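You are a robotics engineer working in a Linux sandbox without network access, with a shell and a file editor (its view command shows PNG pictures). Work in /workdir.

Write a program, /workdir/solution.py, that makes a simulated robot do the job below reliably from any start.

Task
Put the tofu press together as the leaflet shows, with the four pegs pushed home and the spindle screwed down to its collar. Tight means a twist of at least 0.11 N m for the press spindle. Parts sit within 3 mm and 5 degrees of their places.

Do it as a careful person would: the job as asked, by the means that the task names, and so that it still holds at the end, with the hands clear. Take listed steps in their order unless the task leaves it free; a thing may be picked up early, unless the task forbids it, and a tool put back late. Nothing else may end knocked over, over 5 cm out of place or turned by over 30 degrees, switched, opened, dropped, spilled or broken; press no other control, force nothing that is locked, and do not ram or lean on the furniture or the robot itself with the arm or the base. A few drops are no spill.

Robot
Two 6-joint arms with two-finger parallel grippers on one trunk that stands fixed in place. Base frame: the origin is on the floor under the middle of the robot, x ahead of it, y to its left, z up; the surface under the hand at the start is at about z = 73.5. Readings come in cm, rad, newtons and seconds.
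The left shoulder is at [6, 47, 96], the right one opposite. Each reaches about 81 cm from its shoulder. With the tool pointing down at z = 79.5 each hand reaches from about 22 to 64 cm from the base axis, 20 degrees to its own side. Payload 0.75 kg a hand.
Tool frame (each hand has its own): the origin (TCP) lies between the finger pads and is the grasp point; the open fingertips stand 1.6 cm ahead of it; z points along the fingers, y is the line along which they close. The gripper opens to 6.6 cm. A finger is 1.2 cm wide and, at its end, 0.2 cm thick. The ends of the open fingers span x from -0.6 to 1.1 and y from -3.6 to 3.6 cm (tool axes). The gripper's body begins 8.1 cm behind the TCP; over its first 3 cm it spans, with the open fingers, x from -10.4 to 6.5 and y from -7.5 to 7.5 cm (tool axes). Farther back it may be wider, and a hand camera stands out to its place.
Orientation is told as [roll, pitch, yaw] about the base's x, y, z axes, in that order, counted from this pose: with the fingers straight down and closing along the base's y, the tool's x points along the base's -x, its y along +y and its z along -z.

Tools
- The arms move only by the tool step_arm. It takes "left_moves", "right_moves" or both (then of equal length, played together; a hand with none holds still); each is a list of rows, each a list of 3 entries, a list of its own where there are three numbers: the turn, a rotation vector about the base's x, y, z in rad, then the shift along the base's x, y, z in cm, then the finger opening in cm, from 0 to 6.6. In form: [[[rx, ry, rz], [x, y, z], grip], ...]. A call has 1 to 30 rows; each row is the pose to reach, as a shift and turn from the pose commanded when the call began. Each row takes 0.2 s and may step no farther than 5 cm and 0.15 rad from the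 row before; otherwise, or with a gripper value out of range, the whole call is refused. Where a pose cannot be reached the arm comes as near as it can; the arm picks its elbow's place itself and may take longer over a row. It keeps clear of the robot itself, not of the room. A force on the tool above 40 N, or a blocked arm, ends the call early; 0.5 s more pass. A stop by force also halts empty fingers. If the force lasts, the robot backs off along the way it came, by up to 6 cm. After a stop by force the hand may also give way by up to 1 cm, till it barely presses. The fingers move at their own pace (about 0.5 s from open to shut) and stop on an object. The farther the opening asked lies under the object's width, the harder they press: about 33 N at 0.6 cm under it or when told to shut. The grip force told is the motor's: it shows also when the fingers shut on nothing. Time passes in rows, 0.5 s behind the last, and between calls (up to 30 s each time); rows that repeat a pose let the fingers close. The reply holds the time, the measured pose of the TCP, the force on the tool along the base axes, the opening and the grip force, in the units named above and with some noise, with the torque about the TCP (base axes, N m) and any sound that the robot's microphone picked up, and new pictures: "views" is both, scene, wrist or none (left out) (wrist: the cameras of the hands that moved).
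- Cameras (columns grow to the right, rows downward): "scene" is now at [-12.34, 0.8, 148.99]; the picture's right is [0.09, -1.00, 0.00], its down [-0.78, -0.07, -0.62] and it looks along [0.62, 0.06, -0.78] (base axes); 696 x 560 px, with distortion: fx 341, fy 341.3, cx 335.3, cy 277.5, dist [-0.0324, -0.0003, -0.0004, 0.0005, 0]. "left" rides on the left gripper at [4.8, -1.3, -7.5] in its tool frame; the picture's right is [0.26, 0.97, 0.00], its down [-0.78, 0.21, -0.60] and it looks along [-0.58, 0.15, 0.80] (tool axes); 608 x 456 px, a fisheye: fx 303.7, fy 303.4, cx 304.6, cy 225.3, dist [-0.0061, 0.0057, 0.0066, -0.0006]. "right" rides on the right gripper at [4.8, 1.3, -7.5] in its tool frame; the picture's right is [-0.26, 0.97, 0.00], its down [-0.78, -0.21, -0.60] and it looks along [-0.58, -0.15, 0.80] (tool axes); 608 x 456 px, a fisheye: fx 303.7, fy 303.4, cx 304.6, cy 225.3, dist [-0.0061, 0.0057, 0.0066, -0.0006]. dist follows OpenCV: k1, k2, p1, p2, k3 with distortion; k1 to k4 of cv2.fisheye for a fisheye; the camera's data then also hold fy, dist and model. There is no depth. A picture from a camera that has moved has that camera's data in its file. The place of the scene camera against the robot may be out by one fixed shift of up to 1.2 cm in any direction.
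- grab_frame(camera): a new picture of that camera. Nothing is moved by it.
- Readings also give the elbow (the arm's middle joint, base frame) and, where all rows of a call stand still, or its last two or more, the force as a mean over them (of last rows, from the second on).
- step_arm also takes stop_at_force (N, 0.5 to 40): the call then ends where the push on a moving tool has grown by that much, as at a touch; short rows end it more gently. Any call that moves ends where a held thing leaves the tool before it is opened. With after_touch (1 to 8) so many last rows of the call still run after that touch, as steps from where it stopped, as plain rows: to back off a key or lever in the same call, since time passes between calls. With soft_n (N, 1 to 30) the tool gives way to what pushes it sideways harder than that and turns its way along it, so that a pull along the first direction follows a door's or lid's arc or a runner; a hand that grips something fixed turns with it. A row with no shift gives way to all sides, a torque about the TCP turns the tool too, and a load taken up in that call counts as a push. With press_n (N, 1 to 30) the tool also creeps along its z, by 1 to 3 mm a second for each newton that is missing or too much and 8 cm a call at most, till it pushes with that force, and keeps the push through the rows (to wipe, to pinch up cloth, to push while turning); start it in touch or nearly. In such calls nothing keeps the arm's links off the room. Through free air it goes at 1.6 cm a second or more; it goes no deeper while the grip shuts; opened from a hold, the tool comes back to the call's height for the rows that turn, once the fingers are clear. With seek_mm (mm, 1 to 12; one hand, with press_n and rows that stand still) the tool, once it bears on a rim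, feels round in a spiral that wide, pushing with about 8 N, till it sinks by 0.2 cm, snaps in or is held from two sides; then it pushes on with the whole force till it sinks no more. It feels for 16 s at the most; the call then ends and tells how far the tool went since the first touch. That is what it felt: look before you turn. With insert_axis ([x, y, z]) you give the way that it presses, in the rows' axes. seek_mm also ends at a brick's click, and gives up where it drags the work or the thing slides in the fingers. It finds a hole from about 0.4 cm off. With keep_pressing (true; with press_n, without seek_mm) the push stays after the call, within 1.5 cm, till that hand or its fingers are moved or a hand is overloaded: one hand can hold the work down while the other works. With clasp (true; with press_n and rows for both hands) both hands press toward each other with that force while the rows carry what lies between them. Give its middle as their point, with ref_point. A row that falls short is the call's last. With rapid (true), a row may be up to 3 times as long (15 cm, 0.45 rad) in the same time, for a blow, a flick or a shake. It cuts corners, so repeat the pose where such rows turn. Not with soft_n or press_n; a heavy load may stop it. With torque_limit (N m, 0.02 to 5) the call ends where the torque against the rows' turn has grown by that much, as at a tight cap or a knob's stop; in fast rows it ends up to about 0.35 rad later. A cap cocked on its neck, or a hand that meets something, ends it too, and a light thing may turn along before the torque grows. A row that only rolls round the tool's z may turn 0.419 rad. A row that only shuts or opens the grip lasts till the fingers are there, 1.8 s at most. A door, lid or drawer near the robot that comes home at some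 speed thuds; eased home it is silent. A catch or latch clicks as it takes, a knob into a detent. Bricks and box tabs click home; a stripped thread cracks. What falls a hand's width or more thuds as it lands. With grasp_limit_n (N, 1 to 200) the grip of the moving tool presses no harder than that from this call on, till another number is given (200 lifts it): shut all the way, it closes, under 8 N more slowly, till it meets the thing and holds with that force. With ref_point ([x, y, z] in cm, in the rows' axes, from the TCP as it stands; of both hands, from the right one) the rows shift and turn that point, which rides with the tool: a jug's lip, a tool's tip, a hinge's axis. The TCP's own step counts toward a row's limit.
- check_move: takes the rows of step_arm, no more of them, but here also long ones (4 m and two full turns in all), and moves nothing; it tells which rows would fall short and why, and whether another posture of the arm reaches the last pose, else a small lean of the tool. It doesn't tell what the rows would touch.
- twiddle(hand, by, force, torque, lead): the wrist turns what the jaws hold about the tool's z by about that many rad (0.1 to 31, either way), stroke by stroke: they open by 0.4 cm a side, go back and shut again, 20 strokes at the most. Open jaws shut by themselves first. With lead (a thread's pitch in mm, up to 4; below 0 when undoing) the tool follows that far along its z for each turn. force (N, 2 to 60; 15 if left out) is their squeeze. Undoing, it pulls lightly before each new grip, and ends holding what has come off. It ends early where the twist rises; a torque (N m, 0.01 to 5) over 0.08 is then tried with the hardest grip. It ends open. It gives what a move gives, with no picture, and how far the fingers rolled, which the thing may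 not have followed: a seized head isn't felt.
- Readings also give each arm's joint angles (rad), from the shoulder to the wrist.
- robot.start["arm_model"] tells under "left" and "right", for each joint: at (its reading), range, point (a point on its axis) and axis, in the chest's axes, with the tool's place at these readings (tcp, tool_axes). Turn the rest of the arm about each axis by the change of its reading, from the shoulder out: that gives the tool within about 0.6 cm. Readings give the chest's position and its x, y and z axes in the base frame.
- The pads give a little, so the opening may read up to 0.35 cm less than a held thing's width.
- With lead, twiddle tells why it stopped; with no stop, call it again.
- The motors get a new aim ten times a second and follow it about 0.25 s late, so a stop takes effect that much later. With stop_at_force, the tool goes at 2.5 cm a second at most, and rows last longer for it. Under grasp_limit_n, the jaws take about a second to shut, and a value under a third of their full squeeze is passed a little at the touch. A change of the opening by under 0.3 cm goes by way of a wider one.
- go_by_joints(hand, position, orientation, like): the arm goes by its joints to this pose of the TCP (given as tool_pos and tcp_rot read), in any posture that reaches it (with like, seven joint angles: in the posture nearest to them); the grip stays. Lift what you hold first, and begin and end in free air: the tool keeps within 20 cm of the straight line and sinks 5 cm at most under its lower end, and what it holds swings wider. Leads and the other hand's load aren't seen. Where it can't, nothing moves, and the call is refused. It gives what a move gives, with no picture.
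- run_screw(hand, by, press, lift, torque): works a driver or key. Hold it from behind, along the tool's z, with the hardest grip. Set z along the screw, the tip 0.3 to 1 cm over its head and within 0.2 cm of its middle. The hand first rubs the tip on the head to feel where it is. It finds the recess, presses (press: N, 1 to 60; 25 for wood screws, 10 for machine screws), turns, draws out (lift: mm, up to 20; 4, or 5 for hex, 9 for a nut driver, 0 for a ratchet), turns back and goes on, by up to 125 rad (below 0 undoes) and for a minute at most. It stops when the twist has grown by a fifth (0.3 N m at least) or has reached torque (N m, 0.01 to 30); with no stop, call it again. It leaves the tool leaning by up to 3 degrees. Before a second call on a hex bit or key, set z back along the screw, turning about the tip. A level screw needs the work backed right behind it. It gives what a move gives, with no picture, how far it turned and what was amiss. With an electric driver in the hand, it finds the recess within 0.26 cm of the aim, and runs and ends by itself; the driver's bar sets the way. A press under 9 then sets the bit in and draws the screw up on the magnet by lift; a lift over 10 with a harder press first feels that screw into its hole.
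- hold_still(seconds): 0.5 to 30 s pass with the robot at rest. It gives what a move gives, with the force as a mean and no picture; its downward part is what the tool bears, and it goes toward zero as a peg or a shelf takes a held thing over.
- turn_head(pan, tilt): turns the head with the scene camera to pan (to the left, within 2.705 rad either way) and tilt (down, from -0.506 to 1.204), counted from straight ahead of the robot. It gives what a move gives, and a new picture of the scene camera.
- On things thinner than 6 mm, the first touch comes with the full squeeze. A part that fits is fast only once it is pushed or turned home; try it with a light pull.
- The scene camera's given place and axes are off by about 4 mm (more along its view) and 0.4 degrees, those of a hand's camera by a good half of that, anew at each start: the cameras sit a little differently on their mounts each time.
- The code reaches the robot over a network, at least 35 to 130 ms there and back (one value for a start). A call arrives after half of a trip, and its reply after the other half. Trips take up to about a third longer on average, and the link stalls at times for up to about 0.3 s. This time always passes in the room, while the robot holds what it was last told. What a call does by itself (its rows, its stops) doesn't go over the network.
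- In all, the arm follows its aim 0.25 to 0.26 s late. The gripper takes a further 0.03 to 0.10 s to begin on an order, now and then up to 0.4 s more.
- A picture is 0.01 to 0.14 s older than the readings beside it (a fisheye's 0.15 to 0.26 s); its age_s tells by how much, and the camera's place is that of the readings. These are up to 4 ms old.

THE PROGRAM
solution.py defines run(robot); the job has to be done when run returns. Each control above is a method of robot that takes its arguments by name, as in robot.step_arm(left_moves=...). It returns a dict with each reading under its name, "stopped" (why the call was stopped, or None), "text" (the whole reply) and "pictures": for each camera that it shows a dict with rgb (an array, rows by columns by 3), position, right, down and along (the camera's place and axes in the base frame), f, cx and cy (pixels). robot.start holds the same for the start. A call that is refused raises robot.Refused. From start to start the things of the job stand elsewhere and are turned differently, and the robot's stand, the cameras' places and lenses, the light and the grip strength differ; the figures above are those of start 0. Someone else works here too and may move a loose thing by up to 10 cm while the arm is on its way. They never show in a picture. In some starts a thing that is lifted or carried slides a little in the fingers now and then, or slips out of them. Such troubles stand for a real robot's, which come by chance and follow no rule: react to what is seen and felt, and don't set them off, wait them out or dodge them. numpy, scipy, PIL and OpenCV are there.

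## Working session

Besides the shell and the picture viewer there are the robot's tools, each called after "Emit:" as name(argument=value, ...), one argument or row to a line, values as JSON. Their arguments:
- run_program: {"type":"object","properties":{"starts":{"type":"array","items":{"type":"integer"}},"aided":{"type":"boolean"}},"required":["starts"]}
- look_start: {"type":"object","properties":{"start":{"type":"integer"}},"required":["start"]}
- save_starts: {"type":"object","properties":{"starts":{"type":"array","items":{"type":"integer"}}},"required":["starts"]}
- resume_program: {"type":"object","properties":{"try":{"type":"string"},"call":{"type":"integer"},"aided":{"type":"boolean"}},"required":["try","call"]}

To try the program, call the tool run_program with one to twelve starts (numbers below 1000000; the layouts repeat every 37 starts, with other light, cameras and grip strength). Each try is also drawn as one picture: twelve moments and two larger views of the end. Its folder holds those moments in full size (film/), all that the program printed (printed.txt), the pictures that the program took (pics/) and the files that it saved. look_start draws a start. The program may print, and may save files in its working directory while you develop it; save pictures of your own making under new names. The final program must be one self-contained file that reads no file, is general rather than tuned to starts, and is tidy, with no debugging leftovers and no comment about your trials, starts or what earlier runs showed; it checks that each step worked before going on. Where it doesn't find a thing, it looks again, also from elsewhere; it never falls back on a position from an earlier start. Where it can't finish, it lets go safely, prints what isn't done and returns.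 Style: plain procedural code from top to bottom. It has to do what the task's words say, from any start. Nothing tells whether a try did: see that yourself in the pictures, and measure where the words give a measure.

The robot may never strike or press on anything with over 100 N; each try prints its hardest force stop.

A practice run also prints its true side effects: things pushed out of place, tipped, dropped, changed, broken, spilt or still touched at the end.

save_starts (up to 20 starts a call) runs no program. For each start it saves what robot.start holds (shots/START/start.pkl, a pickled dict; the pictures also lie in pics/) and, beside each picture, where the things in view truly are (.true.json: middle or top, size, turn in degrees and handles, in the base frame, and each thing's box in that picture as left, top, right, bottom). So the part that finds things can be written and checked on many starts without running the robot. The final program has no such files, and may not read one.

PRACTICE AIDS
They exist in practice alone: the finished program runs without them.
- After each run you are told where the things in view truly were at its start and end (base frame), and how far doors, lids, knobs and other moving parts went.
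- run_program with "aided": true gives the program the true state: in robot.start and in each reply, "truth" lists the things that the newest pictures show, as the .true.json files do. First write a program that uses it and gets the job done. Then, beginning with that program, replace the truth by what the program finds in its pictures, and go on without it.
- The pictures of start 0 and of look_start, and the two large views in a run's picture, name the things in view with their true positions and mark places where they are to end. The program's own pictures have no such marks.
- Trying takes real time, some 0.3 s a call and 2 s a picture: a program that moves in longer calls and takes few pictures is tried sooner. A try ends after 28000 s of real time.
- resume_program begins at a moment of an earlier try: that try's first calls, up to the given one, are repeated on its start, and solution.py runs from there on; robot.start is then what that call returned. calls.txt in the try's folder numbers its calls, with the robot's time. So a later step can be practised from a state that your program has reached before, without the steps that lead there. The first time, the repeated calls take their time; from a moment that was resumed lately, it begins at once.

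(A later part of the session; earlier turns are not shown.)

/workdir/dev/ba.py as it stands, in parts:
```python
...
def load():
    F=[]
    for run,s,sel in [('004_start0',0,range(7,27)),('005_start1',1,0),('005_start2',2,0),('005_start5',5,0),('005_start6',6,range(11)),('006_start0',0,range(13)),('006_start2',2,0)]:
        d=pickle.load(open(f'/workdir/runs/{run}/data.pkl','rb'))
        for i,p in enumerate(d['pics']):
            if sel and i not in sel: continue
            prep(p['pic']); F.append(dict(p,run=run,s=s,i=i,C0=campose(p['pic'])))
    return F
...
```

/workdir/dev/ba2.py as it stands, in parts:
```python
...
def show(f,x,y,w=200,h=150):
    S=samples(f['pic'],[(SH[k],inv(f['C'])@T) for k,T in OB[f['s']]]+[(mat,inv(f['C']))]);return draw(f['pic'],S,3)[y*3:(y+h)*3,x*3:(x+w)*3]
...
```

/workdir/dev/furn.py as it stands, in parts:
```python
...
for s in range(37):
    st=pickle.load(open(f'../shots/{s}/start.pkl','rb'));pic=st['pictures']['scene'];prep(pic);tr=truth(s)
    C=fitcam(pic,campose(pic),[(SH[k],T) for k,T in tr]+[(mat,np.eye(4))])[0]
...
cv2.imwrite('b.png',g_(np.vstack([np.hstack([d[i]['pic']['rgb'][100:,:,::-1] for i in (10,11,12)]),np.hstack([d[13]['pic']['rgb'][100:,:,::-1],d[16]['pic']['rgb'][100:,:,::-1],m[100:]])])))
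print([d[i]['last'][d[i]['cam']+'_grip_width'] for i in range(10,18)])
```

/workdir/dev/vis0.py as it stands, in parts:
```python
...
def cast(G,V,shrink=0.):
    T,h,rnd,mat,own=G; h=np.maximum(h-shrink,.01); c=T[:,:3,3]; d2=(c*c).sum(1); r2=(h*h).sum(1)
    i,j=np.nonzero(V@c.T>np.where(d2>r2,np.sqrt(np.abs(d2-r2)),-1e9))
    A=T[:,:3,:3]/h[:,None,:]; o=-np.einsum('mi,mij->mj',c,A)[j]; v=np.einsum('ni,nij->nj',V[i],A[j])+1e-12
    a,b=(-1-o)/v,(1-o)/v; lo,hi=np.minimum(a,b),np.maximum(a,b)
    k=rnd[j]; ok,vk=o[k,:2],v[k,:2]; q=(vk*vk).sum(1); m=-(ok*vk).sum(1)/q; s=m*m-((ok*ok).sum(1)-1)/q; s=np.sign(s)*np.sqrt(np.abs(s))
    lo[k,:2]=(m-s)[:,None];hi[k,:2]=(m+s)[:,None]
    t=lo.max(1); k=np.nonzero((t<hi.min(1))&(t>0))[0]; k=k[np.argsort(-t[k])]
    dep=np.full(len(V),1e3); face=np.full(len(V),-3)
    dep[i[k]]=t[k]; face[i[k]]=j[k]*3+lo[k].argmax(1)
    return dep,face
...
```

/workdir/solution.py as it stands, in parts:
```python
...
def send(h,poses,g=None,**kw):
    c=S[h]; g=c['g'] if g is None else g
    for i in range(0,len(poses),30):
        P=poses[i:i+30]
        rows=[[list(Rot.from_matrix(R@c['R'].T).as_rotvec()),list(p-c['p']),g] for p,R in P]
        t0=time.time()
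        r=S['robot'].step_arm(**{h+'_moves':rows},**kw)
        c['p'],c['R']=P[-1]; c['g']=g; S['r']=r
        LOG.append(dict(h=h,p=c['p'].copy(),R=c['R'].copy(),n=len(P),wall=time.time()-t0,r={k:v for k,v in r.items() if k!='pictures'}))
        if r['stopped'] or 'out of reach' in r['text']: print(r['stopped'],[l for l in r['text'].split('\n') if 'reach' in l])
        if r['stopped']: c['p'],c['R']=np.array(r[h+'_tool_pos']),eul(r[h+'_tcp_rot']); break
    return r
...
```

```bash
mkdir -p /workdir/src && cd /workdir/src && cat > 10_math.py <<'E'
"""Put the tofu press together in the order of its leaflet.

Every part, both hands and the three cameras are nodes of one pose estimate. Pictures correct
it by matching the edges of solid models, and each grasp, handover and insertion is planned
from it and then checked against new pictures. Lengths are in cm, angles in rad, and poses are
4 x 4 matrices.
"""
import cv2
import numpy as np
from scipy.sparse.csgraph import dijkstra
from scipy.spatial.transform import Rotation

HANDS = ("left", "right")
OTHER = {"left": "right", "right": "left"}
SIDE = {"left": 1, "right": -1}
BOTH = (-1, 1)
X, Y, Z = 0, 1, 2
PI = np.pi
EYE = np.eye(4)
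RANDOM = np.random.default_rng(0)
inv = np.linalg.inv


# ---------------------------------------------------------------- poses

def norm(v):
    return np.sqrt(np.einsum("...i,...i", v, v))


def unit(v):
    return v / (norm(v)[..., None] + 1e-12)


def shift(p):
    p = np.asarray(p, float)
    pose = np.zeros(p.shape[:-1] + (4, 4)) + EYE
    pose[..., :3, 3] = p
    return pose


def turn(axis, angle):
    pose = np.zeros(np.shape(angle) + (4, 4)) + EYE
    i, j = (axis + 1) % 3, (axis + 2) % 3
    pose[..., i, i] = pose[..., j, j] = np.cos(angle)
    pose[..., j, i] = np.sin(angle)
    pose[..., i, j] = -np.sin(angle)
    return pose


def turns(count):
    """Evenly spaced turns about z."""
    return turn(Z, np.arange(count) * 2 * PI / count)


def at(pose, points):
    """Points carried by one pose or by each of many."""
    return points @ np.swapaxes(pose[..., :3, :3], -1, -2) + pose[..., None, :3, 3]


def from_step(step):
    """The pose given by a shift and a rotation vector."""
    step = np.array(step, float)
    pose = shift(step[..., :3])
    pose[..., :3, :3] = Rotation.from_rotvec(step[..., 3:]).as_matrix()
    return pose


def to_step(pose):
    return np.concatenate([pose[..., :3, 3], Rotation.from_matrix(pose[..., :3, :3]).as_rotvec()], -1)


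def adjoint(pose):
    """Maps a small step in a pose's own axes to the same step in its parent's axes."""
    axes, out = pose[:3, :3], np.zeros((6, 6))
    out[:3, :3] = out[3:, 3:] = axes
    out[:3, 3:] = np.cross(pose[:3, 3], axes.T).T
    return out


def grid(*ranges):
    return np.stack(np.meshgrid(*ranges, indexing="ij"), -1).reshape(-1, len(ranges))


# ---------------------------------------------------------------- the arms

JOINT_AXES = (Z, Y, Y, Z, Y, Z)
UPPER_ARM, FOREARM, WRIST_TO_TCP = (6.0, 0.0, 30.0), 30.0, 19.97
JOINT_LOW = np.array([-2.0, -1.2, 0.42, -2.8, 0.22, -2.9])
JOINT_HIGH = np.array([2.0, 1.19, 2.7, 2.8, 2.12, 2.9])


def shoulder(hand):
    return np.array([6.0, 47.0 * SIDE[hand], 96.0])


def arm_frames(hand, q):
    """The poses of the six joints and of the tool."""
    none = (0, 0, 0)
    pose, frames = shift(shoulder(hand)), []
    for k, link in enumerate((none, none, UPPER_ARM, (0, 0, FOREARM), none, none)):
        pose = pose @ shift(link) @ turn(JOINT_AXES[k], q[..., k])
        frames.append(pose)
    return frames + [pose @ shift((0, 0, WRIST_TO_TCP))]


def tool_pose(hand, q):
    return arm_frames(hand, q)[-1]


def joints_for(hand, pose):
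    """Joint angles, elbow up, for tool poses; a pose too far away gets an elbow out of range."""
    wrist = pose[..., :3, 3] - WRIST_TO_TCP * pose[..., :3, 2] - shoulder(hand)
    upper, crank = np.hypot(UPPER_ARM[X], UPPER_ARM[Z]), np.arctan2(UPPER_ARM[X], UPPER_ARM[Z])
    bend = np.arccos(np.clip((norm(wrist) ** 2 - upper ** 2 - FOREARM ** 2) / (2 * upper * FOREARM), -1, 1))
    lean = np.arctan2(norm(wrist[..., :2]), wrist[..., Z])
    lean = lean - np.arctan2(FOREARM * np.sin(bend), upper + FOREARM * np.cos(bend))
    waist = np.arctan2(wrist[..., Y], wrist[..., X])
    rest = turn(Y, -lean - bend) @ turn(Z, -waist) @ pose
    return np.stack([waist, lean - crank, bend + crank, np.arctan2(rest[..., 1, 2], rest[..., 0, 2]),
                     np.arccos(np.clip(rest[..., 2, 2], -1, 1)), np.arctan2(rest[..., 2, 1], -rest[..., 2, 0])], -1)


def leeway(q):
    """How far a posture is from the nearest joint limit."""
    return np.minimum(q - JOINT_LOW, JOINT_HIGH - q).min(-1)


def finger_balls():
    """Balls (x, y, z, radius) that fill the finger whose pad lies in the plane y = 0."""
    balls = []
    for z in (1.45, 1.1, 0.7, 0.2, -0.4, -1.1, -1.9, -2.9, -4.0, -5.4):
        radius = 0.15 + 0.135 * (1.45 - z)
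        back, front = min(-0.6, -0.2 + 0.16 * z) + radius, 1.5 - 0.26 * z - radius
        balls += [(x, radius, z, radius) for x in np.linspace(back, front, 4 if z > 0 else 3)]
    return np.array(balls + [(x, 1.7, -7.2, 1.6) for x in (-1.0, 1.8)])


def body_balls(hand):
    """Balls that fill the gripper's rail, motor and bracket; its camera comes last."""
    rail = [(x, y, -9.9, 2.1) for x in (-1.3, 1.3) for y in np.linspace(-6, 6, 6)]
    motor = [(-1.0, 0, -13.0, 3.8), (-0.5, 0, -16.5, 3.6)]
    bracket = [(-5.5, 0, -12.5, 2.0)] + [(x, y, -12.2, 2.9) for x in (-8.0, -9.8) for y in (-0.8, 0.8)]
    return np.array(rail + motor + bracket + [(5.4, -1.4 * SIDE[hand], -8.4, 1.9)])


FINGER_BALLS = finger_balls()
BODY_BALLS = {hand: body_balls(hand) for hand in HANDS}


def hand_balls(hand, opening):
    finger = FINGER_BALLS + [0, opening / 2, 0, 0]
    return np.vstack([finger, finger * [1, -1, 1, 1], BODY_BALLS[hand]])


def arm_balls(hand, q, opening):
    """Centres and radii of balls that fill the arm and the hand at one or many postures."""
    frames, balls = arm_frames(hand, q), hand_balls(hand, opening)
    upper, fore = np.linspace((0, 0, 10), (3, 0, 30), 4), np.linspace((0, 0, 0), (0, 0, FOREARM), 9)
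    centres = np.concatenate([at(frames[1], upper), at(frames[2], fore), at(frames[6], balls[:, :3])], -2)
    return centres, np.r_[[6.0] * len(upper), [4.5] * len(fore), balls[:, 3]]


E
cat > 20_models.py <<'E'
# ---------------------------------------------------------------- solid models

UNKNOWN, BLUE, WHITE, PALE, RED, DARK = range(6)
# Per material: log red/blue, log red/green, and log brightness against the mat's.
COLOURS = np.array([[0, 0, 0], [-0.5, -0.24, 0], [0, 0, 0.3], [0.4, 0.14, 0.2], [0.61, 0.3, -0.4], [0.3, 0.21, -0.5]])

PLATE, SOCKET_X, SOCKET_TOP, SLAT_X, LONG_Y, SHORT_X = 2.0, 11.54, 5.6, 3.11, 5.07, 6.54
SHOULDER_Z, LOWER_HOLE, UPPER_HOLE, BEAM_TOP = 13.0, 2.03, 16.7, 2.2
PEG_SHANK, THREAD_Z, COLLAR_Z, KNOB_Z, KNOB_TOP, KNOB_FLATS = 4.6, 3.3, 5.1, 6.6, 8.5, 3.85


def box(x, y, low, high, length, width, material, rotation=EYE):
    half = np.array([length, width, high - low]) / 2
    return shift((x, y, (low + high) / 2)) @ rotation, half, False, material


def post(x, y, low, high, radius, material):
    return shift((x, y, (low + high) / 2)), np.array([radius, radius, (high - low) / 2]), True, material


def ring(centre, radius, rotation=EYE):
    """Points and directions along the rim of a hole."""
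    rim = shift(centre) @ rotation @ turns(max(8, int(22 * radius))) @ shift((radius, 0, 0))
    return rim[:, :3, 3], rim[:, :3, Y]


def material_at(solids, points):
    found = np.full(len(points), -1)
    for frame, half, is_round, material in solids:
        u = np.abs(at(inv(frame), points)) / half
        found[(u.max(1) <= 1) & (norm(u[:, :2]) * is_round <= 1)] = material
    return found


def solid_edges(half, is_round):
    """Points on a solid's edges, with the edges' directions and the normals of both faces."""
    edges, axes = [], np.eye(3)
    if is_round:
        for end in BOTH:
            points, along = ring((0, 0, end * half[Z]), half[X])
            edges.append((points, along, unit(points * [1, 1, 0]), unit(points * [0, 0, 1])))
    else:
        for k, a, b in grid(range(3), BOTH, BOTH):
            one, two = a * axes[k - 1], b * axes[k - 2]
            count = int(np.clip(half[k] / 0.17, 1, 24))
            points = (np.linspace(-1, 1, 2 * count + 1)[1::2, None] * axes[k] + one + two) * half
            edges.append(np.broadcast_arrays(points, axes[k], one, two))
    return [np.vstack(column) for column in zip(*edges)]


def shape(solids, rings=(), scenery=()):
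    """A model: its solids, its outer edges, and points that fill it. Scenery gives no edges."""
    edges = list(rings)
    for frame, half, is_round, material in solids:
        points, along, one, two = solid_edges(half, is_round)
        beside = [material_at(solids, at(frame, points + 0.01 * way)) for way in (one + two, one - two, two - one)]
        outer = (np.array(beside) != material).all(0)
        edges.append((at(frame, points[outer]), along[outer] @ frame[:3, :3].T))
    points, along = (np.vstack(column) for column in zip(*edges))
    cloud = RANDOM.uniform(points.min(0), points.max(0), (3000, 3))
    cloud = cloud[material_at(solids, cloud) >= 0][:240]
    frames, half, is_round, material = (np.array(column) for column in zip(*solids, *scenery))
    return dict(frames=frames, half=half, round=is_round, material=material, points=points, along=along,
                cloud=cloud, cloud_material=material_at(solids, cloud))


def mat_shape():
    """The work mat, from the middle of its top, with the fixtures on and around it."""
    scenery = [box(7.5, -8.5, -5, -1.2, 75, 130, PALE), box(-5.5, -63, -1.2, 9.0, 40, 29, UNKNOWN),
               box(17.0, 22.5, -1.8, 28, 0.5, 42, UNKNOWN, turn(Y, 0.48)), box(37, -53, -1.2, 9, 18, 28, UNKNOWN)]
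    scenery += [box(x, -27.5, 0, top, 0.6, 19, WHITE) for x, top in ((-23.6, 0.9), (-19.2, 1.3))]
    scenery += [box(x, 34.2, 0, 1.5, 1.0, 17, WHITE) for x in (-13, -7)]
    scenery += [box(2, y, 0, 2, 3.6, 5.2, WHITE) for y in (-22, -29.5)]
    scenery += [post(x, -38.8, 0, 1.5, 1.3, WHITE) for x in (2, -10.5)]
    return shape([box(0, 0, -1.2, 0, 56, 90, BLUE)], scenery=scenery)


def bed_shape():
    solids, rings = [box(0, 0, 0, PLATE, 28, 16, PALE)], []
    for a, b in grid(BOTH, BOTH):
        solids += [box(a * SOCKET_X + b * 1.945, 0, PLATE, SOCKET_TOP, 0.77, 3.68, RED),
                   box(a * SOCKET_X, b * 1.45, PLATE, SOCKET_TOP, 3.12, 0.78, RED),
                   box(0, a * LONG_Y + b * 0.82, PLATE, PLATE + 0.67, 9, 0.35, RED),
                   box(a * 8.92, b * LONG_Y, PLATE, PLATE + 0.67, 0.35, 1.56, RED),
                   post(a * SLAT_X, b * 2.2, PLATE, PLATE + 1.02, 0.39, RED)]
        rings.append(ring((a * SOCKET_X, b * 1.84, PLATE + LOWER_HOLE), 0.45, turn(X, PI / 2)))
    return shape(solids, rings)


def upright_shape():
    return shape([box(0, 0, 0, SHOULDER_Z, 3, 2, RED), box(0, 0, SHOULDER_Z, 17.6, 1.8, 2, RED)],
                 [ring((0, y, z), 0.45, turn(X, PI / 2)) for y in BOTH for z in (LOWER_HOLE, UPPER_HOLE)])


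def beam_shape():
    solids, end = [box(0, 0, 0, BEAM_TOP, 2 * SOCKET_X - 1.95, 3.6, RED)], 14 - SOCKET_X - 0.975
    solids += [box(a * (14 - end / 2), 0, 0, BEAM_TOP, end, 3.6, RED) for a in BOTH]
    solids += [box(a * SOCKET_X, b * 1.4325, 0, BEAM_TOP, 1.95, 0.735, RED) for a in BOTH for b in BOTH]
    return shape(solids, [ring((0, 0, z), 0.97) for z in (0, BEAM_TOP)])


def slat_shape():
    drains = [ring((x, y, 1.6), 0.18) for x in (-1.4, 1.4) for y in (-3, -1.5, 0, 1.5, 3)]
    return shape([box(0, 0, 0, 1.6, 4.6, 7.8, PALE)], drains + [ring((0, y, 1.6), 0.455) for y in (-2.2, 2.2)])


def side_shape(length, notch, notch_low):
    """A side of the mould, with two notches through its upper or its lower half."""
    end = length / 2 - notch - 0.61
    return shape([box(0, 0, 3 - notch_low, 6 - notch_low, length, 1.1, PALE),
                  box(0, 0, notch_low, notch_low + 3, 2 * notch - 1.22, 1.1, PALE)]
                 + [box(a * (length - end) / 2, 0, notch_low, notch_low + 3, end, 1.1, PALE) for a in BOTH])


def spindle_shape():
    knob = [box(0, 0, KNOB_Z, KNOB_TOP, KNOB_FLATS / 3 ** 0.5, KNOB_FLATS, RED, third) for third in turns(3)]
    return shape([post(0, 0, 0, THREAD_Z, 0.75, RED), post(0, 0, THREAD_Z, COLLAR_Z, 0.85, RED),
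                  post(0, 0, COLLAR_Z, KNOB_Z, 1.35, RED)] + knob)


SHAPES = {
    "mat": mat_shape(), "bed": bed_shape(), "upright": upright_shape(), "beam": beam_shape(), "slat": slat_shape(),
    "long side": side_shape(17.2, SHORT_X, 3), "short side": side_shape(14.2, LONG_Y, 0), "spindle": spindle_shape(),
    "lid": shape([box(0, 0, 0, 1.1, 11.6, 8.6, PALE), box(0, 0, 1.1, 5.2, 6, 2.8, RED)], [ring((0, 0, 5.2), 0.67)]),
    "block": shape([post(0, 0, 0, 1, 0.59, RED), post(0, 0, 1, 3.7, 1.8, RED), post(0, 0, 3.7, 4, 1.5, RED)]),
    "peg": shape([post(0, 0, 0, 0.5, 0.32, DARK), post(0, 0, 0.5, PEG_SHANK, 0.4, DARK),
                  post(0, 0, PEG_SHANK, 6.8, 0.8, DARK)]),
}
# Per kind of part, largest first: how many there are, how many turns about z leave it the same,
# and the turns by which it can rest on a flat surface, the usual one first.
ON_FACE = [turn(X, PI / 2)]
KINDS = {
    "bed": (1, 2, [EYE]),
    "beam": (1, 2, [EYE] + ON_FACE),
    "long side": (2, 2, [EYE] + ON_FACE),
    "short side": (2, 2, [EYE] + ON_FACE),
    "lid": (1, 2, [EYE, turn(X, 2.19)]),
    "upright": (2, 2, [EYE, turn(Y, PI / 2)] + ON_FACE),
    "slat": (2, 2, [EYE, turn(Y, PI / 2)]),
    "spindle": (1, 6, [EYE, turn(X, PI), turn(X, 1.39)]),
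    "block": (1, 24, [EYE, turn(X, PI), turn(X, 0.69)] + ON_FACE),
    "peg": (4, 24, [turn(X, 1.48)]),
}
PARTS = {f"{kind} {k + 1}" if count > 1 else kind: kind for kind, (count, _, _) in KINDS.items() for k in range(count)}


def model(name):
    return SHAPES[PARTS.get(name, name)]


def symmetries(name):
    return turns(KINDS[PARTS[name]][1])


E
cat > 30_state.py <<'E'
# ---------------------------------------------------------------- the pose estimate

# A node has a pose in its parent's axes and six slots in the covariance. A hand hangs on its
# arm's joint readings plus their unknown offsets; its own pose is the small error left over.
NAMES = [hand + end for hand in HANDS for end in (" joints", "", " camera")] + ["scene camera", "mat", *PARTS]
SLOTS = {name: slice(6 * k, 6 * k + 6) for k, name in enumerate(NAMES)}
SIZE = 6 * len(NAMES)
COVARIANCE = np.zeros((SIZE, SIZE))
PARENT, LOCAL = {}, {}
ARMS = {hand: {} for hand in HANDS}
WANDER = np.array([0.12, 0.12, 0.12, 0.0035, 0.0035, 0.0035])


def locate(name):
    """A node's pose in the base frame, and how that pose moves with the estimate's slots."""
    slope = np.zeros((6, SIZE))
    if name is None:
        return EYE, slope
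    if name.endswith("joints"):
        hand = name.split()[0]
        frames = arm_frames(hand, ARMS[hand]["read"] + LOCAL[name])
        axes = np.array([frame[:3, axis] for frame, axis in zip(frames, JOINT_AXES)])
        slope[:, SLOTS[name]] = np.hstack([np.cross([frame[:3, 3] for frame in frames[:6]], axes), axes]).T
        return frames[6], slope
    pose, slope = locate(PARENT[name])
    pose = pose @ LOCAL[name]
    slope[:, SLOTS[name]] = adjoint(pose)
    return pose, slope


def pose_of(name):
    return locate(name)[0]


def relative(name, base):
    """A node's pose in another's axes, and how it moves in its own axes with the slots."""
    (pose, slope), (base_pose, base_slope) = locate(name), locate(base)
    return inv(base_pose) @ pose, adjoint(inv(pose)) @ (slope - base_slope)


def posture(hand):
    return joints_for(hand, pose_of(hand))


def bodies():
    return [name for name in ("mat", *PARTS) if name in PARENT]


def held_by(hand):
    return next((name for name in PARTS if PARENT.get(name) == hand), None)


def nudge(step):
    for name in PARENT:
        part = step[SLOTS[name]]
        if part.any():
            LOCAL[name] = LOCAL[name] + part if name.endswith("joints") else LOCAL[name] @ from_step(part)


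def loosen(name, spread, frame=None):
    """Add uncertainty to a node, along and about the axes of a frame (its own by default)."""
    carry = np.eye(6) if frame is None else adjoint(inv(pose_of(name)) @ frame)
    COVARIANCE[SLOTS[name], SLOTS[name]] += (carry * np.square(spread)) @ carry.T


def put(name, parent, pose, spread):
    """Start a node afresh at a pose in the base frame, uncertain along the base's axes."""
    PARENT[name], LOCAL[name] = parent, inv(pose_of(parent)) @ pose
    COVARIANCE[SLOTS[name]] = COVARIANCE[:, SLOTS[name]] = 0
    loosen(name, spread, shift(pose[:3, 3]))


def attach(name, parent):
    """Let a part ride on another node from now on."""
    change = np.eye(SIZE)
    LOCAL[name], change[SLOTS[name]] = relative(name, parent)
    PARENT[name] = parent
    COVARIANCE[:] = change @ COVARIANCE @ change.T


def constrain(name, base, expected, spread):
    """Take in that a node is at an expected pose in another's axes, within a spread."""
    pose, slope = relative(name, base)
    gain = COVARIANCE @ slope.T @ inv(slope @ COVARIANCE @ slope.T + np.diag(np.square(spread)))
    nudge(gain @ to_step(inv(pose) @ expected))
    COVARIANCE[:] -= gain @ slope @ COVARIANCE


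def wander(hand, amount):
    """Forget part of what is known of a hand's leftover error, as its arm has moved."""
    keep = np.exp(-amount)
    LOCAL[hand] = from_step(keep * to_step(LOCAL[hand]))
    COVARIANCE[SLOTS[hand]] *= keep
    COVARIANCE[:, SLOTS[hand]] *= keep
    loosen(hand, WANDER * np.sqrt(1 - keep ** 2))


def remember():
    return dict(PARENT), dict(LOCAL), COVARIANCE.copy()


def restore(state):
    PARENT.clear()
    PARENT.update(state[0])
    LOCAL.update(state[1])
    COVARIANCE[:] = state[2]


def read_joints(reply, hand):
    roll, pitch, yaw = reply[hand + "_tcp_rot"]
    pose = shift(reply[hand + "_tool_pos"]) @ turn(Z, yaw) @ turn(Y, pitch) @ turn(X, roll) @ turn(Y, PI)
    return joints_for(hand, pose)


def stated_pose(picture):
    pose = shift(picture["position"])
    pose[:3, :3] = np.transpose([picture["right"], picture["down"], picture["along"]])
    return from_step(to_step(pose))


def begin_estimate(start):
    PARENT.clear()
    COVARIANCE[:] = 0
    for hand in HANDS:
        joints, read = hand + " joints", read_joints(start, hand)
        ARMS[hand].update(read=read, width=start[hand + "_grip_width"])
        PARENT[joints], LOCAL[joints] = None, np.zeros(6)
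        COVARIANCE[SLOTS[joints], SLOTS[joints]] = np.diag(np.square([0.025, 0.015, 0.015, 0.05, 0.03, 0.04]))
        put(hand, joints, tool_pose(hand, read), WANDER)
        put(hand + " camera", hand, stated_pose(start["pictures"][hand]), [0.25] * 3 + [0.005] * 3)


E
cat > 40_vision.py <<'E'
# ---------------------------------------------------------------- matching edges

def project(picture, points):
    """Pixels of points given in the camera's axes."""
    k, x, y, z = picture["dist"], points[..., X], points[..., Y], points[..., Z]
    if picture["model"] == "fisheye":
        off = np.hypot(x, y) + 1e-9
        angle = np.arctan2(off, z)
        a2 = angle * angle
        scale = angle * (1 + a2 * (k[0] + a2 * (k[1] + a2 * (k[2] + a2 * k[3])))) / off
        u, v = x * scale, y * scale
    else:
        x, y = x / z, y / z
        r2 = x * x + y * y
        scale = 1 + r2 * (k[0] + r2 * (k[1] + r2 * k[4]))
        u = x * scale + 2 * k[2] * x * y + k[3] * (r2 + 2 * x * x)
        v = y * scale + 2 * k[3] * x * y + k[2] * (r2 + 2 * y * y)
    return np.stack([picture["cx"] + picture["f"] * u, picture["cy"] + picture["fy"] * v], -1)


def in_frame(picture, points, pixels):
    height, width = picture["rgb"].shape[:2]
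    return ((pixels > 4) & (pixels < (width - 5, height - 5))).all(-1) & (points[..., Z] > 0.53 * norm(points))


def camera_pose(picture):
    return pose_of(picture["node"]) @ picture["offset"]


def prepare(picture, camera):
    """A picture with its linear colours and with the arms as its camera has them before it."""
    picture = dict(picture, camera=camera, node=camera + " camera", offset=EYE)
    picture["linear"] = cv2.GaussianBlur((picture["rgb"].astype(np.float32) / 255) ** 2.2, (0, 0), 0.6)
    picture["balls"] = arms_before(camera, camera_pose(picture), {hand: posture(hand) for hand in HANDS})
    return picture


def arms_before(camera, view, postures):
    """The balls of both arms in a camera's axes, without the one that the camera is in."""
    balls = []
    for hand in HANDS:
        centres, radii = arm_balls(hand, postures[hand], ARMS[hand]["width"])
        balls.append(np.c_[at(inv(view), centres), radii + (0.15 if hand == camera else 0.25)])
    balls = np.vstack(balls)
    return balls[norm(balls[:, :3]) > balls[:, 3] + 1]


def arm_depth(balls, rays):
    """How far each ray runs before it meets an arm."""
    along = rays @ balls[:, :3].T
    return np.where(along > np.sqrt(norm(balls[:, :3]) ** 2 - balls[:, 3] ** 2), along, 1e3).min(1)


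def solids_in(view, names):
    """The solids of the named bodies in a camera's axes."""
    solids = {key: np.concatenate([model(name)[key] for name in names]) for key in ("half", "round", "material")}
    solids["frames"] = np.concatenate([inv(view) @ pose_of(name) @ model(name)["frames"] for name in names])
    solids["material"] = np.r_[solids["material"], UNKNOWN]
    return solids


def cast(solids, rays, shrink=0.0):
    """Per ray from the camera: the distance to the first solid, and three times its number plus its face's axis."""
    half, centres = solids["half"] - shrink, solids["frames"][:, :3, 3]
    tangent = norm(centres) ** 2 - norm(half) ** 2
    ray, solid = np.nonzero(rays @ centres.T > np.where(tangent > 0, np.sqrt(np.abs(tangent)), -1e9))
    scaled = solids["frames"][:, :3, :3] / half[:, None]
    origin = -np.einsum("mi,mij->mj", centres, scaled)[solid]
    way = np.einsum("ni,nij->nj", rays[ray], scaled[solid]) + 1e-12
    middle, extent = -origin / way, 1 / np.abs(way)
    k = solids["round"][solid]
    speed = norm(way[k, :2]) ** 2
    nearest = -(origin[k, :2] * way[k, :2]).sum(1) / speed
    chord = nearest ** 2 - (norm(origin[k, :2]) ** 2 - 1) / speed
    middle[k, :2], extent[k, :2] = nearest[:, None], (np.sign(chord) * np.sqrt(np.abs(chord)))[:, None]
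    enter = middle - extent
    distance = enter.max(1)
    hits = np.nonzero((distance < (middle + extent).min(1)) & (distance > 0))[0]
    hits = hits[np.argsort(-distance[hits])]
    depth, face = np.full(len(rays), 1e3), np.full(len(rays), -3)
    depth[ray[hits]], face[ray[hits]] = distance[hits], 3 * solid[hits] + enter[hits].argmax(1)
    return depth, face


def finger_edges(opening):
    """Points and directions on the sharp edges of both fingers, in the tool's axes."""
    corners = np.array([[-0.85, 0, -4.0], [0.07, 0, 1.6], [1.1, 0, 1.6], [1.1, 0.15, 1.6], [2.1, 1.1, -2.5]])
    points, along = [], []
    for side, k in grid(BOTH, (0, 1, 3)):
        start, end = (corners[k:k + 2] + [0, opening / 2, 0]) * [1, side, 1]
        points.append(np.linspace(start, end, 14)[2:-2])
        along.append(np.tile(unit(end - start), (10, 1)))
    return np.vstack(points), np.vstack(along)


def outline(name, view):
    """A body's edges and the outlines of its round solids, in a camera's axes."""
    pose = inv(view) @ pose_of(name)
    if name in HANDS:
        points, along = finger_edges(ARMS[name]["width"])
        return at(pose, points), along @ pose[:3, :3].T
    body = model(name)
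    points, along = [at(pose, body["points"])], [body["along"] @ pose[:3, :3].T]
    wooden = body["round"] & (body["material"] >= PALE)
    for frame, (radius, _, half) in zip(pose @ body["frames"][wooden], body["half"][wooden]):
        eye = -frame[:3, 3] @ frame[:3, :3]
        heights = np.linspace(-half, half, 2 * max(1, int(half / 0.15)) + 1)[1::2]
        angles = np.arctan2(eye[Y], eye[X]) + np.multiply(BOTH, np.arccos(min(1, radius / norm(eye[:2]))))
        angle, height = grid(angles, heights).T
        points.append(at(frame, np.c_[radius * np.cos(angle), radius * np.sin(angle), height]))
        along.append(np.tile(frame[:3, Z], (len(angle), 1)))
    return np.vstack(points), np.vstack(along)


def expected_edges(picture, names):
    """The edge points of the named bodies that the picture should show."""
    view = camera_pose(picture)
    solids, outlines = solids_in(view, bodies()), [outline(name, view) for name in names]
    owner = np.concatenate([np.full(len(points), k) for k, (points, _) in enumerate(outlines)])
    points, along = (np.vstack(column) for column in zip(*outlines))
    pixels, rays, distance = project(picture, points), unit(points), norm(points)
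    finger = np.array([name in HANDS for name in names])[owner]
    own = np.array([name == picture["camera"] for name in names])[owner]
    k = np.nonzero(in_frame(picture, points, pixels) & (own | ~finger))[0]
    k = k[own[k] | (arm_depth(picture["balls"], rays[k]) > distance[k])]
    k = k[cast(solids, rays[k], 0.01)[0] > distance[k] - 0.005]
    points, pixels, across = points[k], pixels[k], unit(np.cross(rays[k], along[k]))
    tangent = 100 * (project(picture, points + 0.01 * along[k]) - pixels)
    normal = unit(tangent)[:, ::-1] * [-1, 1]
    scale = 100 * ((project(picture, points + 0.01 * across) - pixels) * normal).sum(1, keepdims=True) + 1e-9
    beside = unit(points + across / scale * np.array([-2.6, -0.3, 0.3, 2.6])[:, None, None])
    faces = cast(solids, beside.reshape(-1, 3))[1].reshape(4, -1)
    return dict(owner=owner[k], pixels=pixels, tangent=unit(tangent), normal=normal,
                slope=np.c_[across, np.cross(points, across)] * scale,
                materials=solids["material"][faces[[0, 3]] // 3] * ~own[k],
                length=np.minimum(1, norm(tangent) / 10),
                lone=own[k] | (faces[0] == faces[1]) & (faces[2] == faces[3]))


def edges_near(picture, edges, reach):
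    """Offsets and strengths of the picture's best edges across each expected edge point."""
    offsets = np.arange(-reach - 3, reach + 3.1, 0.5)
    profile = 0
    for aside in (-1.2, 0, 1.2):
        line = (edges["pixels"] + aside * edges["tangent"])[:, None] + offsets[:, None] * edges["normal"][:, None]
        profile += cv2.remap(picture["linear"], line.astype(np.float32), None, cv2.INTER_LINEAR,
                             borderMode=cv2.BORDER_REPLICATE) / 3
    rise, shade = norm(profile[:, 5:-3] - profile[:, 3:-5]), 255 * profile ** (1 / 2.2)
    contrast = (norm(shade[:, 5:-3] - shade[:, 3:-5]) / (shade[:, 4:-4, 1] + 25)) ** 2
    hue = np.log((shade[..., :1] + 6) / (shade[..., :0:-1] + 6))
    change = (COLOURS[edges["materials"][1], :2] - COLOURS[edges["materials"][0], :2])[:, None]
    telling = edges["materials"].all(0)[:, None] & (norm(change) > 0.4)
    agreement = np.clip(2.5 * ((hue[:, 8:] - hue[:, :-8]) * change).sum(2) / (norm(change) ** 2 + 1e-6), 0.05, 1)
    strength = contrast / (contrast + 0.08 ** 2) * np.where(telling, agreement, 0.7)
    strength = strength[:, 1:-1] * ((rise[:, 1:-1] > rise[:, :-2]) & (rise[:, 1:-1] >= rise[:, 2:]))
    row, best = np.arange(len(rise))[:, None], np.argsort(-strength, axis=1)[:, :4]
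    before, peak, after = rise[row, best], rise[row, best + 1], rise[row, best + 2]
    fine = 0.25 * np.clip((before - after) / (before - 2 * peak + after - 1e-9), -1, 1)
    return offsets[best + 5] + fine, strength[row, best]


def gather_edges(pictures, names, reach):
    """Expected and found edges of all pictures, and per picture and body how they move with the slots."""
    found, slopes = [], []
    located = [locate(name)[1] for name in names]
    for number, picture in enumerate(pictures):
        into_camera, own = adjoint(inv(camera_pose(picture))), locate(picture["node"])[1]
        slopes += [into_camera @ (slope - own) for slope in located]
        edges = expected_edges(picture, names)
        if len(edges["owner"]):
            found.append((edges["owner"] + number * len(names), edges["slope"], edges["length"], edges["lone"],
                          *edges_near(picture, edges, reach)))
    return [np.concatenate(column) for column in zip(*found)], np.array(slopes)


def fit(pictures, names, reaches=(12, 6, 3)):
    """Correct the estimate by the pictures' edges.

    Returns, per body, how much of its edges should show and the share of that which was found.
    """
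    total, seen, share = np.zeros(SIZE), np.zeros(len(names)), np.zeros(len(names))
    posterior = COVARIANCE
    for reach in reaches:
        found, slopes = gather_edges(pictures, names, reach)
        if not found:
            break
        group, slope, length, lone, offsets, strength = found
        member = (group == np.arange(len(slopes))[:, None]) * 1.0
        prior = (slopes @ COVARIANCE @ slopes.transpose(0, 2, 1))[group]
        spread = 1.5 * np.sqrt(np.abs(np.einsum("ni,nij,nj->n", slope, prior, slope)))
        outer = (slope[:, :, None] * slope[:, None]).reshape(-1, 36)
        weight = length * np.where(lone, 1, 0.3 if reach > 3 else 0.05)
        step = np.zeros(SIZE)
        for blur in np.geomspace(reach / 2, reach / 5, 6):
            sigma = np.clip(spread, 0.6, blur)
            miss = offsets - (slope * (slopes @ step)[group]).sum(1)[:, None]
            pull = strength * np.exp(-0.5 * (miss / sigma[:, None]) ** 2)
            match = pull.sum(1) / (pull.sum(1) + 0.12)
            shown, matched = member @ weight, member @ (weight * match)
            trust = np.clip((matched / (shown + 1.5) - (0.2 if reach <= 3 else 0)) / 0.2, 0, 1) / (1 + matched / 80)
            noise = weight * match * trust[group] / (1.6 * sigma) ** 2
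            aim = (pull * offsets).sum(1) / (pull.sum(1) + 1e-9)
            stacked = slopes.reshape(-1, SIZE).T
            information = stacked @ (((member * noise) @ outer).reshape(-1, 6, 6) @ slopes).reshape(-1, SIZE)
            posterior = np.linalg.solve(np.eye(SIZE) + COVARIANCE @ information, COVARIANCE)
            step = posterior @ (stacked @ ((member * (noise * aim)) @ slope).ravel() + information @ total) - total
        nudge(step)
        total += step
        seen = shown.reshape(len(pictures), -1).sum(0)
        share = matched.reshape(len(pictures), -1).sum(0) / (seen + 1e-9)
    COVARIANCE[:] = (posterior + posterior.T) / 2
    return dict(zip(names, zip(seen, share)))


E
cat > ../build.py <<'E'
import glob,sys
src=''.join(open(f).read() for f in sorted(glob.glob('/workdir/src/*.py'))).rstrip()+'\n'
open('/workdir/dev/sol.py','w').write(src)
if len(sys.argv)>1:
    open('/workdir/solution.py','w').write(src+''.join('\n\n'+open(f'/workdir/dev/{t}.py').read() for t in sys.argv[1:] if t!='final'))
print(src.count('\n'),'lines')
E
cat > ../dev/dv.py <<'E'
import os
os.environ['OPENBLAS_NUM_THREADS']='1'
import pickle,json,time,sys
import sol
from sol import *
np.set_printoptions(precision=3,suppress=True,linewidth=170)
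KIND={'press bed':'bed','long mould side':'long side','short mould side':'short side','drain slat':'slat','press upright':'upright','locking peg':'peg','press lid':'lid','round pressure block':'block','press beam':'beam'}
def tpose(t):
    k=KIND[t['name']]; T=shift(t['centre'])@turn(Z,np.radians(t['yaw']))
    if k=='peg': return k,T@turn(X,PI/2)@shift((0,0,-3.4))
    return k,T@shift((0,0,-t['size'][2]/2))
def truth(s):
    T={}
    for c in ['scene','left','right']:
        for t in json.load(open(f'/workdir/shots/{s%37}/pics/000_{c}.true.json'))['things']: T[(t['name'],tuple(t['centre']))]=t
    out={}
    for t in T.values():
        k,P=tpose(t); out[next(n for n in PARTS if PARTS[n]==k and n not in out)]=P
    o=np.mean([T[:2,3] for k,T in out.items() if 'long' in k],0)-[46,41.25]
    return {'mat':shift((56+o[0],2.5+o[1],74.7)),**out}
def draw(pic,names=None,k=2,gam=.75,balls=False):
    im=cv2.resize((255*(pic['rgb'][:,:,::-1]/255)**gam).astype(np.uint8),None,fx=k,fy=k,interpolation=cv2.INTER_CUBIC)
    e=expected_edges(pic,names or bodies())
    if balls:
        b=pic['balls']
        for c in b[b[:,2]>0]:
            a=unit(np.cross(c[:3],[1,.1,0]));d=unit(np.cross(c[:3],a));t=np.linspace(0,6.28,20)[:,None]
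            cv2.polylines(im,[((project(pic,c[:3]+c[3]*(a*np.cos(t)+d*np.sin(t)))+.5)*k).astype(np.int32)],True,(255,120,0))
    for u,c in zip(e['pixels'],e['lone']):
        cv2.circle(im,tuple(np.round(((u+.5)*k-.5)*16).astype(int).tolist()),8,(0,255,0) if c else (0,255,255),-1,cv2.LINE_AA,4)
    return im
def tile(ims,n,f='/workdir/dev/a.png'):
    H=max(i.shape[0] for i in ims);W=max(i.shape[1] for i in ims)
    ims=[cv2.copyMakeBorder(i,0,H-i.shape[0],0,W-i.shape[1],0) for i in ims]; ims+=[ims[0]*0]*(-len(ims)%n)
    cv2.imwrite(f,np.vstack([np.hstack(ims[i:i+n]) for i in range(0,len(ims),n)]))
E
cd /workdir; python build.py; cd dev; cat > fing.py <<'E'
from dv import *
# fit the finger lines over all start pictures with per-camera mounts
par=np.array([-0.85,0.07,1.6,1.1,1.6,0.15,2.1,1.1,0.0,0.0])
def mk(p):
    def fe(opening):
        corners=np.array([[p[0],p[9],-4.0],[p[1],p[8],p[2]],[p[3],p[8],p[4]],[p[3],p[5],p[4]],[p[6],p[7],-2.5]])
        points, along = [], []
        for side, k in grid(BOTH, (0, 1, 3)):
            start, end = (corners[k:k + 2] + [0, opening / 2, 0]) * [1, side, 1]
            points.append(np.linspace(start, end, 14)[2:-2]); along.append(np.tile(unit(end - start), (10, 1)))
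        return np.vstack(points), np.vstack(along)
    return fe
cams=[]
for s in range(37):
    st=pickle.load(open(f'../shots/{s}/start.pkl','rb'))
    for h in HANDS: cams.append([st,h,[(st['pictures'][h],6.6)],np.zeros(6)])
for s in (0,2,3):
    d=pickle.load(open(f'../runs/006_start{s}/data.pkl','rb'))['pics']
    for j,h in enumerate(HANDS): cams[2*s+j][2]+=[(p['pic'],p['last'][h+'_grip_width']) for p in d[10+4*j:13+4*j]]
for it,(reach,sig) in enumerate([(22,10),(16,6),(10,4),(8,2.5),(6,1.5),(4,1),(4,.8),(4,.7)]):
    sol.finger_edges=mk(par);A=np.eye(10)*100;b=np.zeros(10);keep=[];R=[]
    for c in cams:
        st,h,pics,m=c;begin_estimate(st);put('mat',None,shift((0,0,-500)),[0]*6);LOCAL[h+' camera']=LOCAL[h+' camera']@from_step(m)
        H=np.zeros((16,16));g=np.zeros(16);Pi=1/np.square([.25]*3+[.005]*3);H[:6,:6]=np.diag(Pi);g[:6]=-Pi*m
        for pic,w in pics:
            ARMS[h]['width']=w;p=prepare(pic,h);e=expected_edges(p,[h]);o,s_=edges_near(p,e,reach)
            if len(o)!=60: continue
            pull=s_*np.exp(-.5*(o/sig)**2);y=(pull*o).sum(1)/(pull.sum(1)+1e-9);wt=pull.sum(1)/(pull.sum(1)+.12)
            Rm=LOCAL[h+' camera'][:3,:3]
            Jp=np.array([(((mk(par+np.eye(10)[i])(w)[0]-mk(par)(w)[0])@Rm)*e['slope'][:,:3]).sum(1) for i in range(10)]).T
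            J=np.c_[-e['slope'],Jp];H+=(J.T*wt)@J/sig**2;g+=(J.T*wt)@y/sig**2;R.append((y,wt))
        K=np.linalg.solve(H[:6,:6],np.c_[H[:6,6:],g[:6]]);A+=H[6:,6:]-H[6:,:6]@K[:,:10];b+=g[6:]-H[6:,:6]@K[:,10];keep.append(K)
    dp=np.linalg.solve(A,b)*(it>1);par=par+dp
    for c,K in zip(cams,keep): c[3]=c[3]+K[:,10]-K[:,:10]@dp
    y,wt=np.array(R).transpose(1,0,2);print(par,wt.mean(),np.sqrt((y*y*wt).sum()/wt.sum()))
print(((y*wt).sum(0)/wt.sum(0)).reshape(6,10));print(np.sort(wt.mean(1)).round(2))
print(np.mean([c[3] for c in cams],0),np.std([c[3] for c in cams],0))
for s in (0,1,2,5,6):
    begin_estimate(cams[2*s][0]);print(s,LOCAL['left camera'][:3,:3]@cams[2*s][3][:3])
E
time python fing.py
```

```text
660 lines
[-0.85  0.07  1.6   1.1   1.6   0.15  2.1   1.1   0.    0.  ] 0.8717409027624529 4.631715549804307
[-0.85  0.07  1.6   1.1   1.6   0.15  2.1   1.1   0.    0.  ] 0.845936413219477 2.734452717828493
[-1.234 -0.     1.623  1.008  1.506  0.281  2.008  1.296 -0.014  0.177] 0.8258781192633985 1.8422093625619336
[-1.566 -0.039  1.617  0.95   1.536  0.345  1.933  1.486 -0.012  0.327] 0.796867193303985 1.2059493913714183
[-1.794 -0.058  1.6    0.929  1.563  0.321  1.854  1.682 -0.007  0.427] 0.7681206745381908 0.7713255528288495
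[-1.926 -0.063  1.581  0.927  1.563  0.273  1.791  1.843 -0.007  0.482] 0.7515975347701865 0.49979340883250867
[-1.995 -0.067  1.573  0.925  1.559  0.253  1.759  1.92  -0.008  0.511] 0.7454788812380989 0.3648961095932446
[-2.022 -0.07   1.57   0.921  1.555  0.252  1.747  1.939 -0.01   0.521] 0.7442058589996736 0.3002410910013482
[[ 0.009 -0.007  0.033  0.019  0.026 -0.005 -0.019  0.011  0.007 -0.001]
 [ 0.009  0.006 -0.01   0.006 -0.011 -0.052 -0.031 -0.076 -0.082  0.022]
 [ 0.017 -0.006  0.01  -0.037  0.    -0.035 -0.027 -0.021 -0.019 -0.075]
 [ 0.037  0.045  0.051  0.033 -0.02   0.029 -0.018 -0.034 -0.018  0.01 ]
 [ 0.069  0.018 -0.048 -0.047 -0.065 -0.025 -0.03   0.029  0.082  0.07 ]
 [ 0.095  0.092 -0.007 -0.014  0.049 -0.01   0.031 -0.056  0.006  0.059]]
[0.14 0.18 0.19 0.33 0.35 0.44 0.45 0.48 0.48 0.5  0.51 0.53 0.54 0.57 0.59 0.62 0.69 0.7  0.7  0.71 0.74 0.75 0.79 0.8  0.8  0.81 0.81 0.81 0.81 0.81 0.81 0.82 0.82
 0.82 0.82 0.82 0.82 0.82 0.82 0.82 0.82 0.82 0.82 0.83 0.83 0.83 0.83 0.83 0.83 0.83 0.83 0.83 0.83 0.83 0.83 0.83 0.83 0.83 0.83 0.83 0.83 0.83 0.84 0.84 0.84 0.84
 0.84 0.84 0.84 0.84 0.84 0.84 0.84 0.84 0.84 0.85 0.85 0.85 0.85 0.85 0.85 0.85 0.85]
[-0.01  -0.003 -0.003 -0.     0.     0.001] [0.123 0.137 0.238 0.002 0.002 0.005]
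0 [ 0.049  0.045 -0.054]
1 [ 0.369 -0.174 -0.323]
2 [-0.21   0.133  0.088]
5 [-0.224 -0.108  0.358]
6 [ 0.156 -0.217 -0.503]
real	0m7.275s
user	0m6.887s
sys	0m0.255s
```

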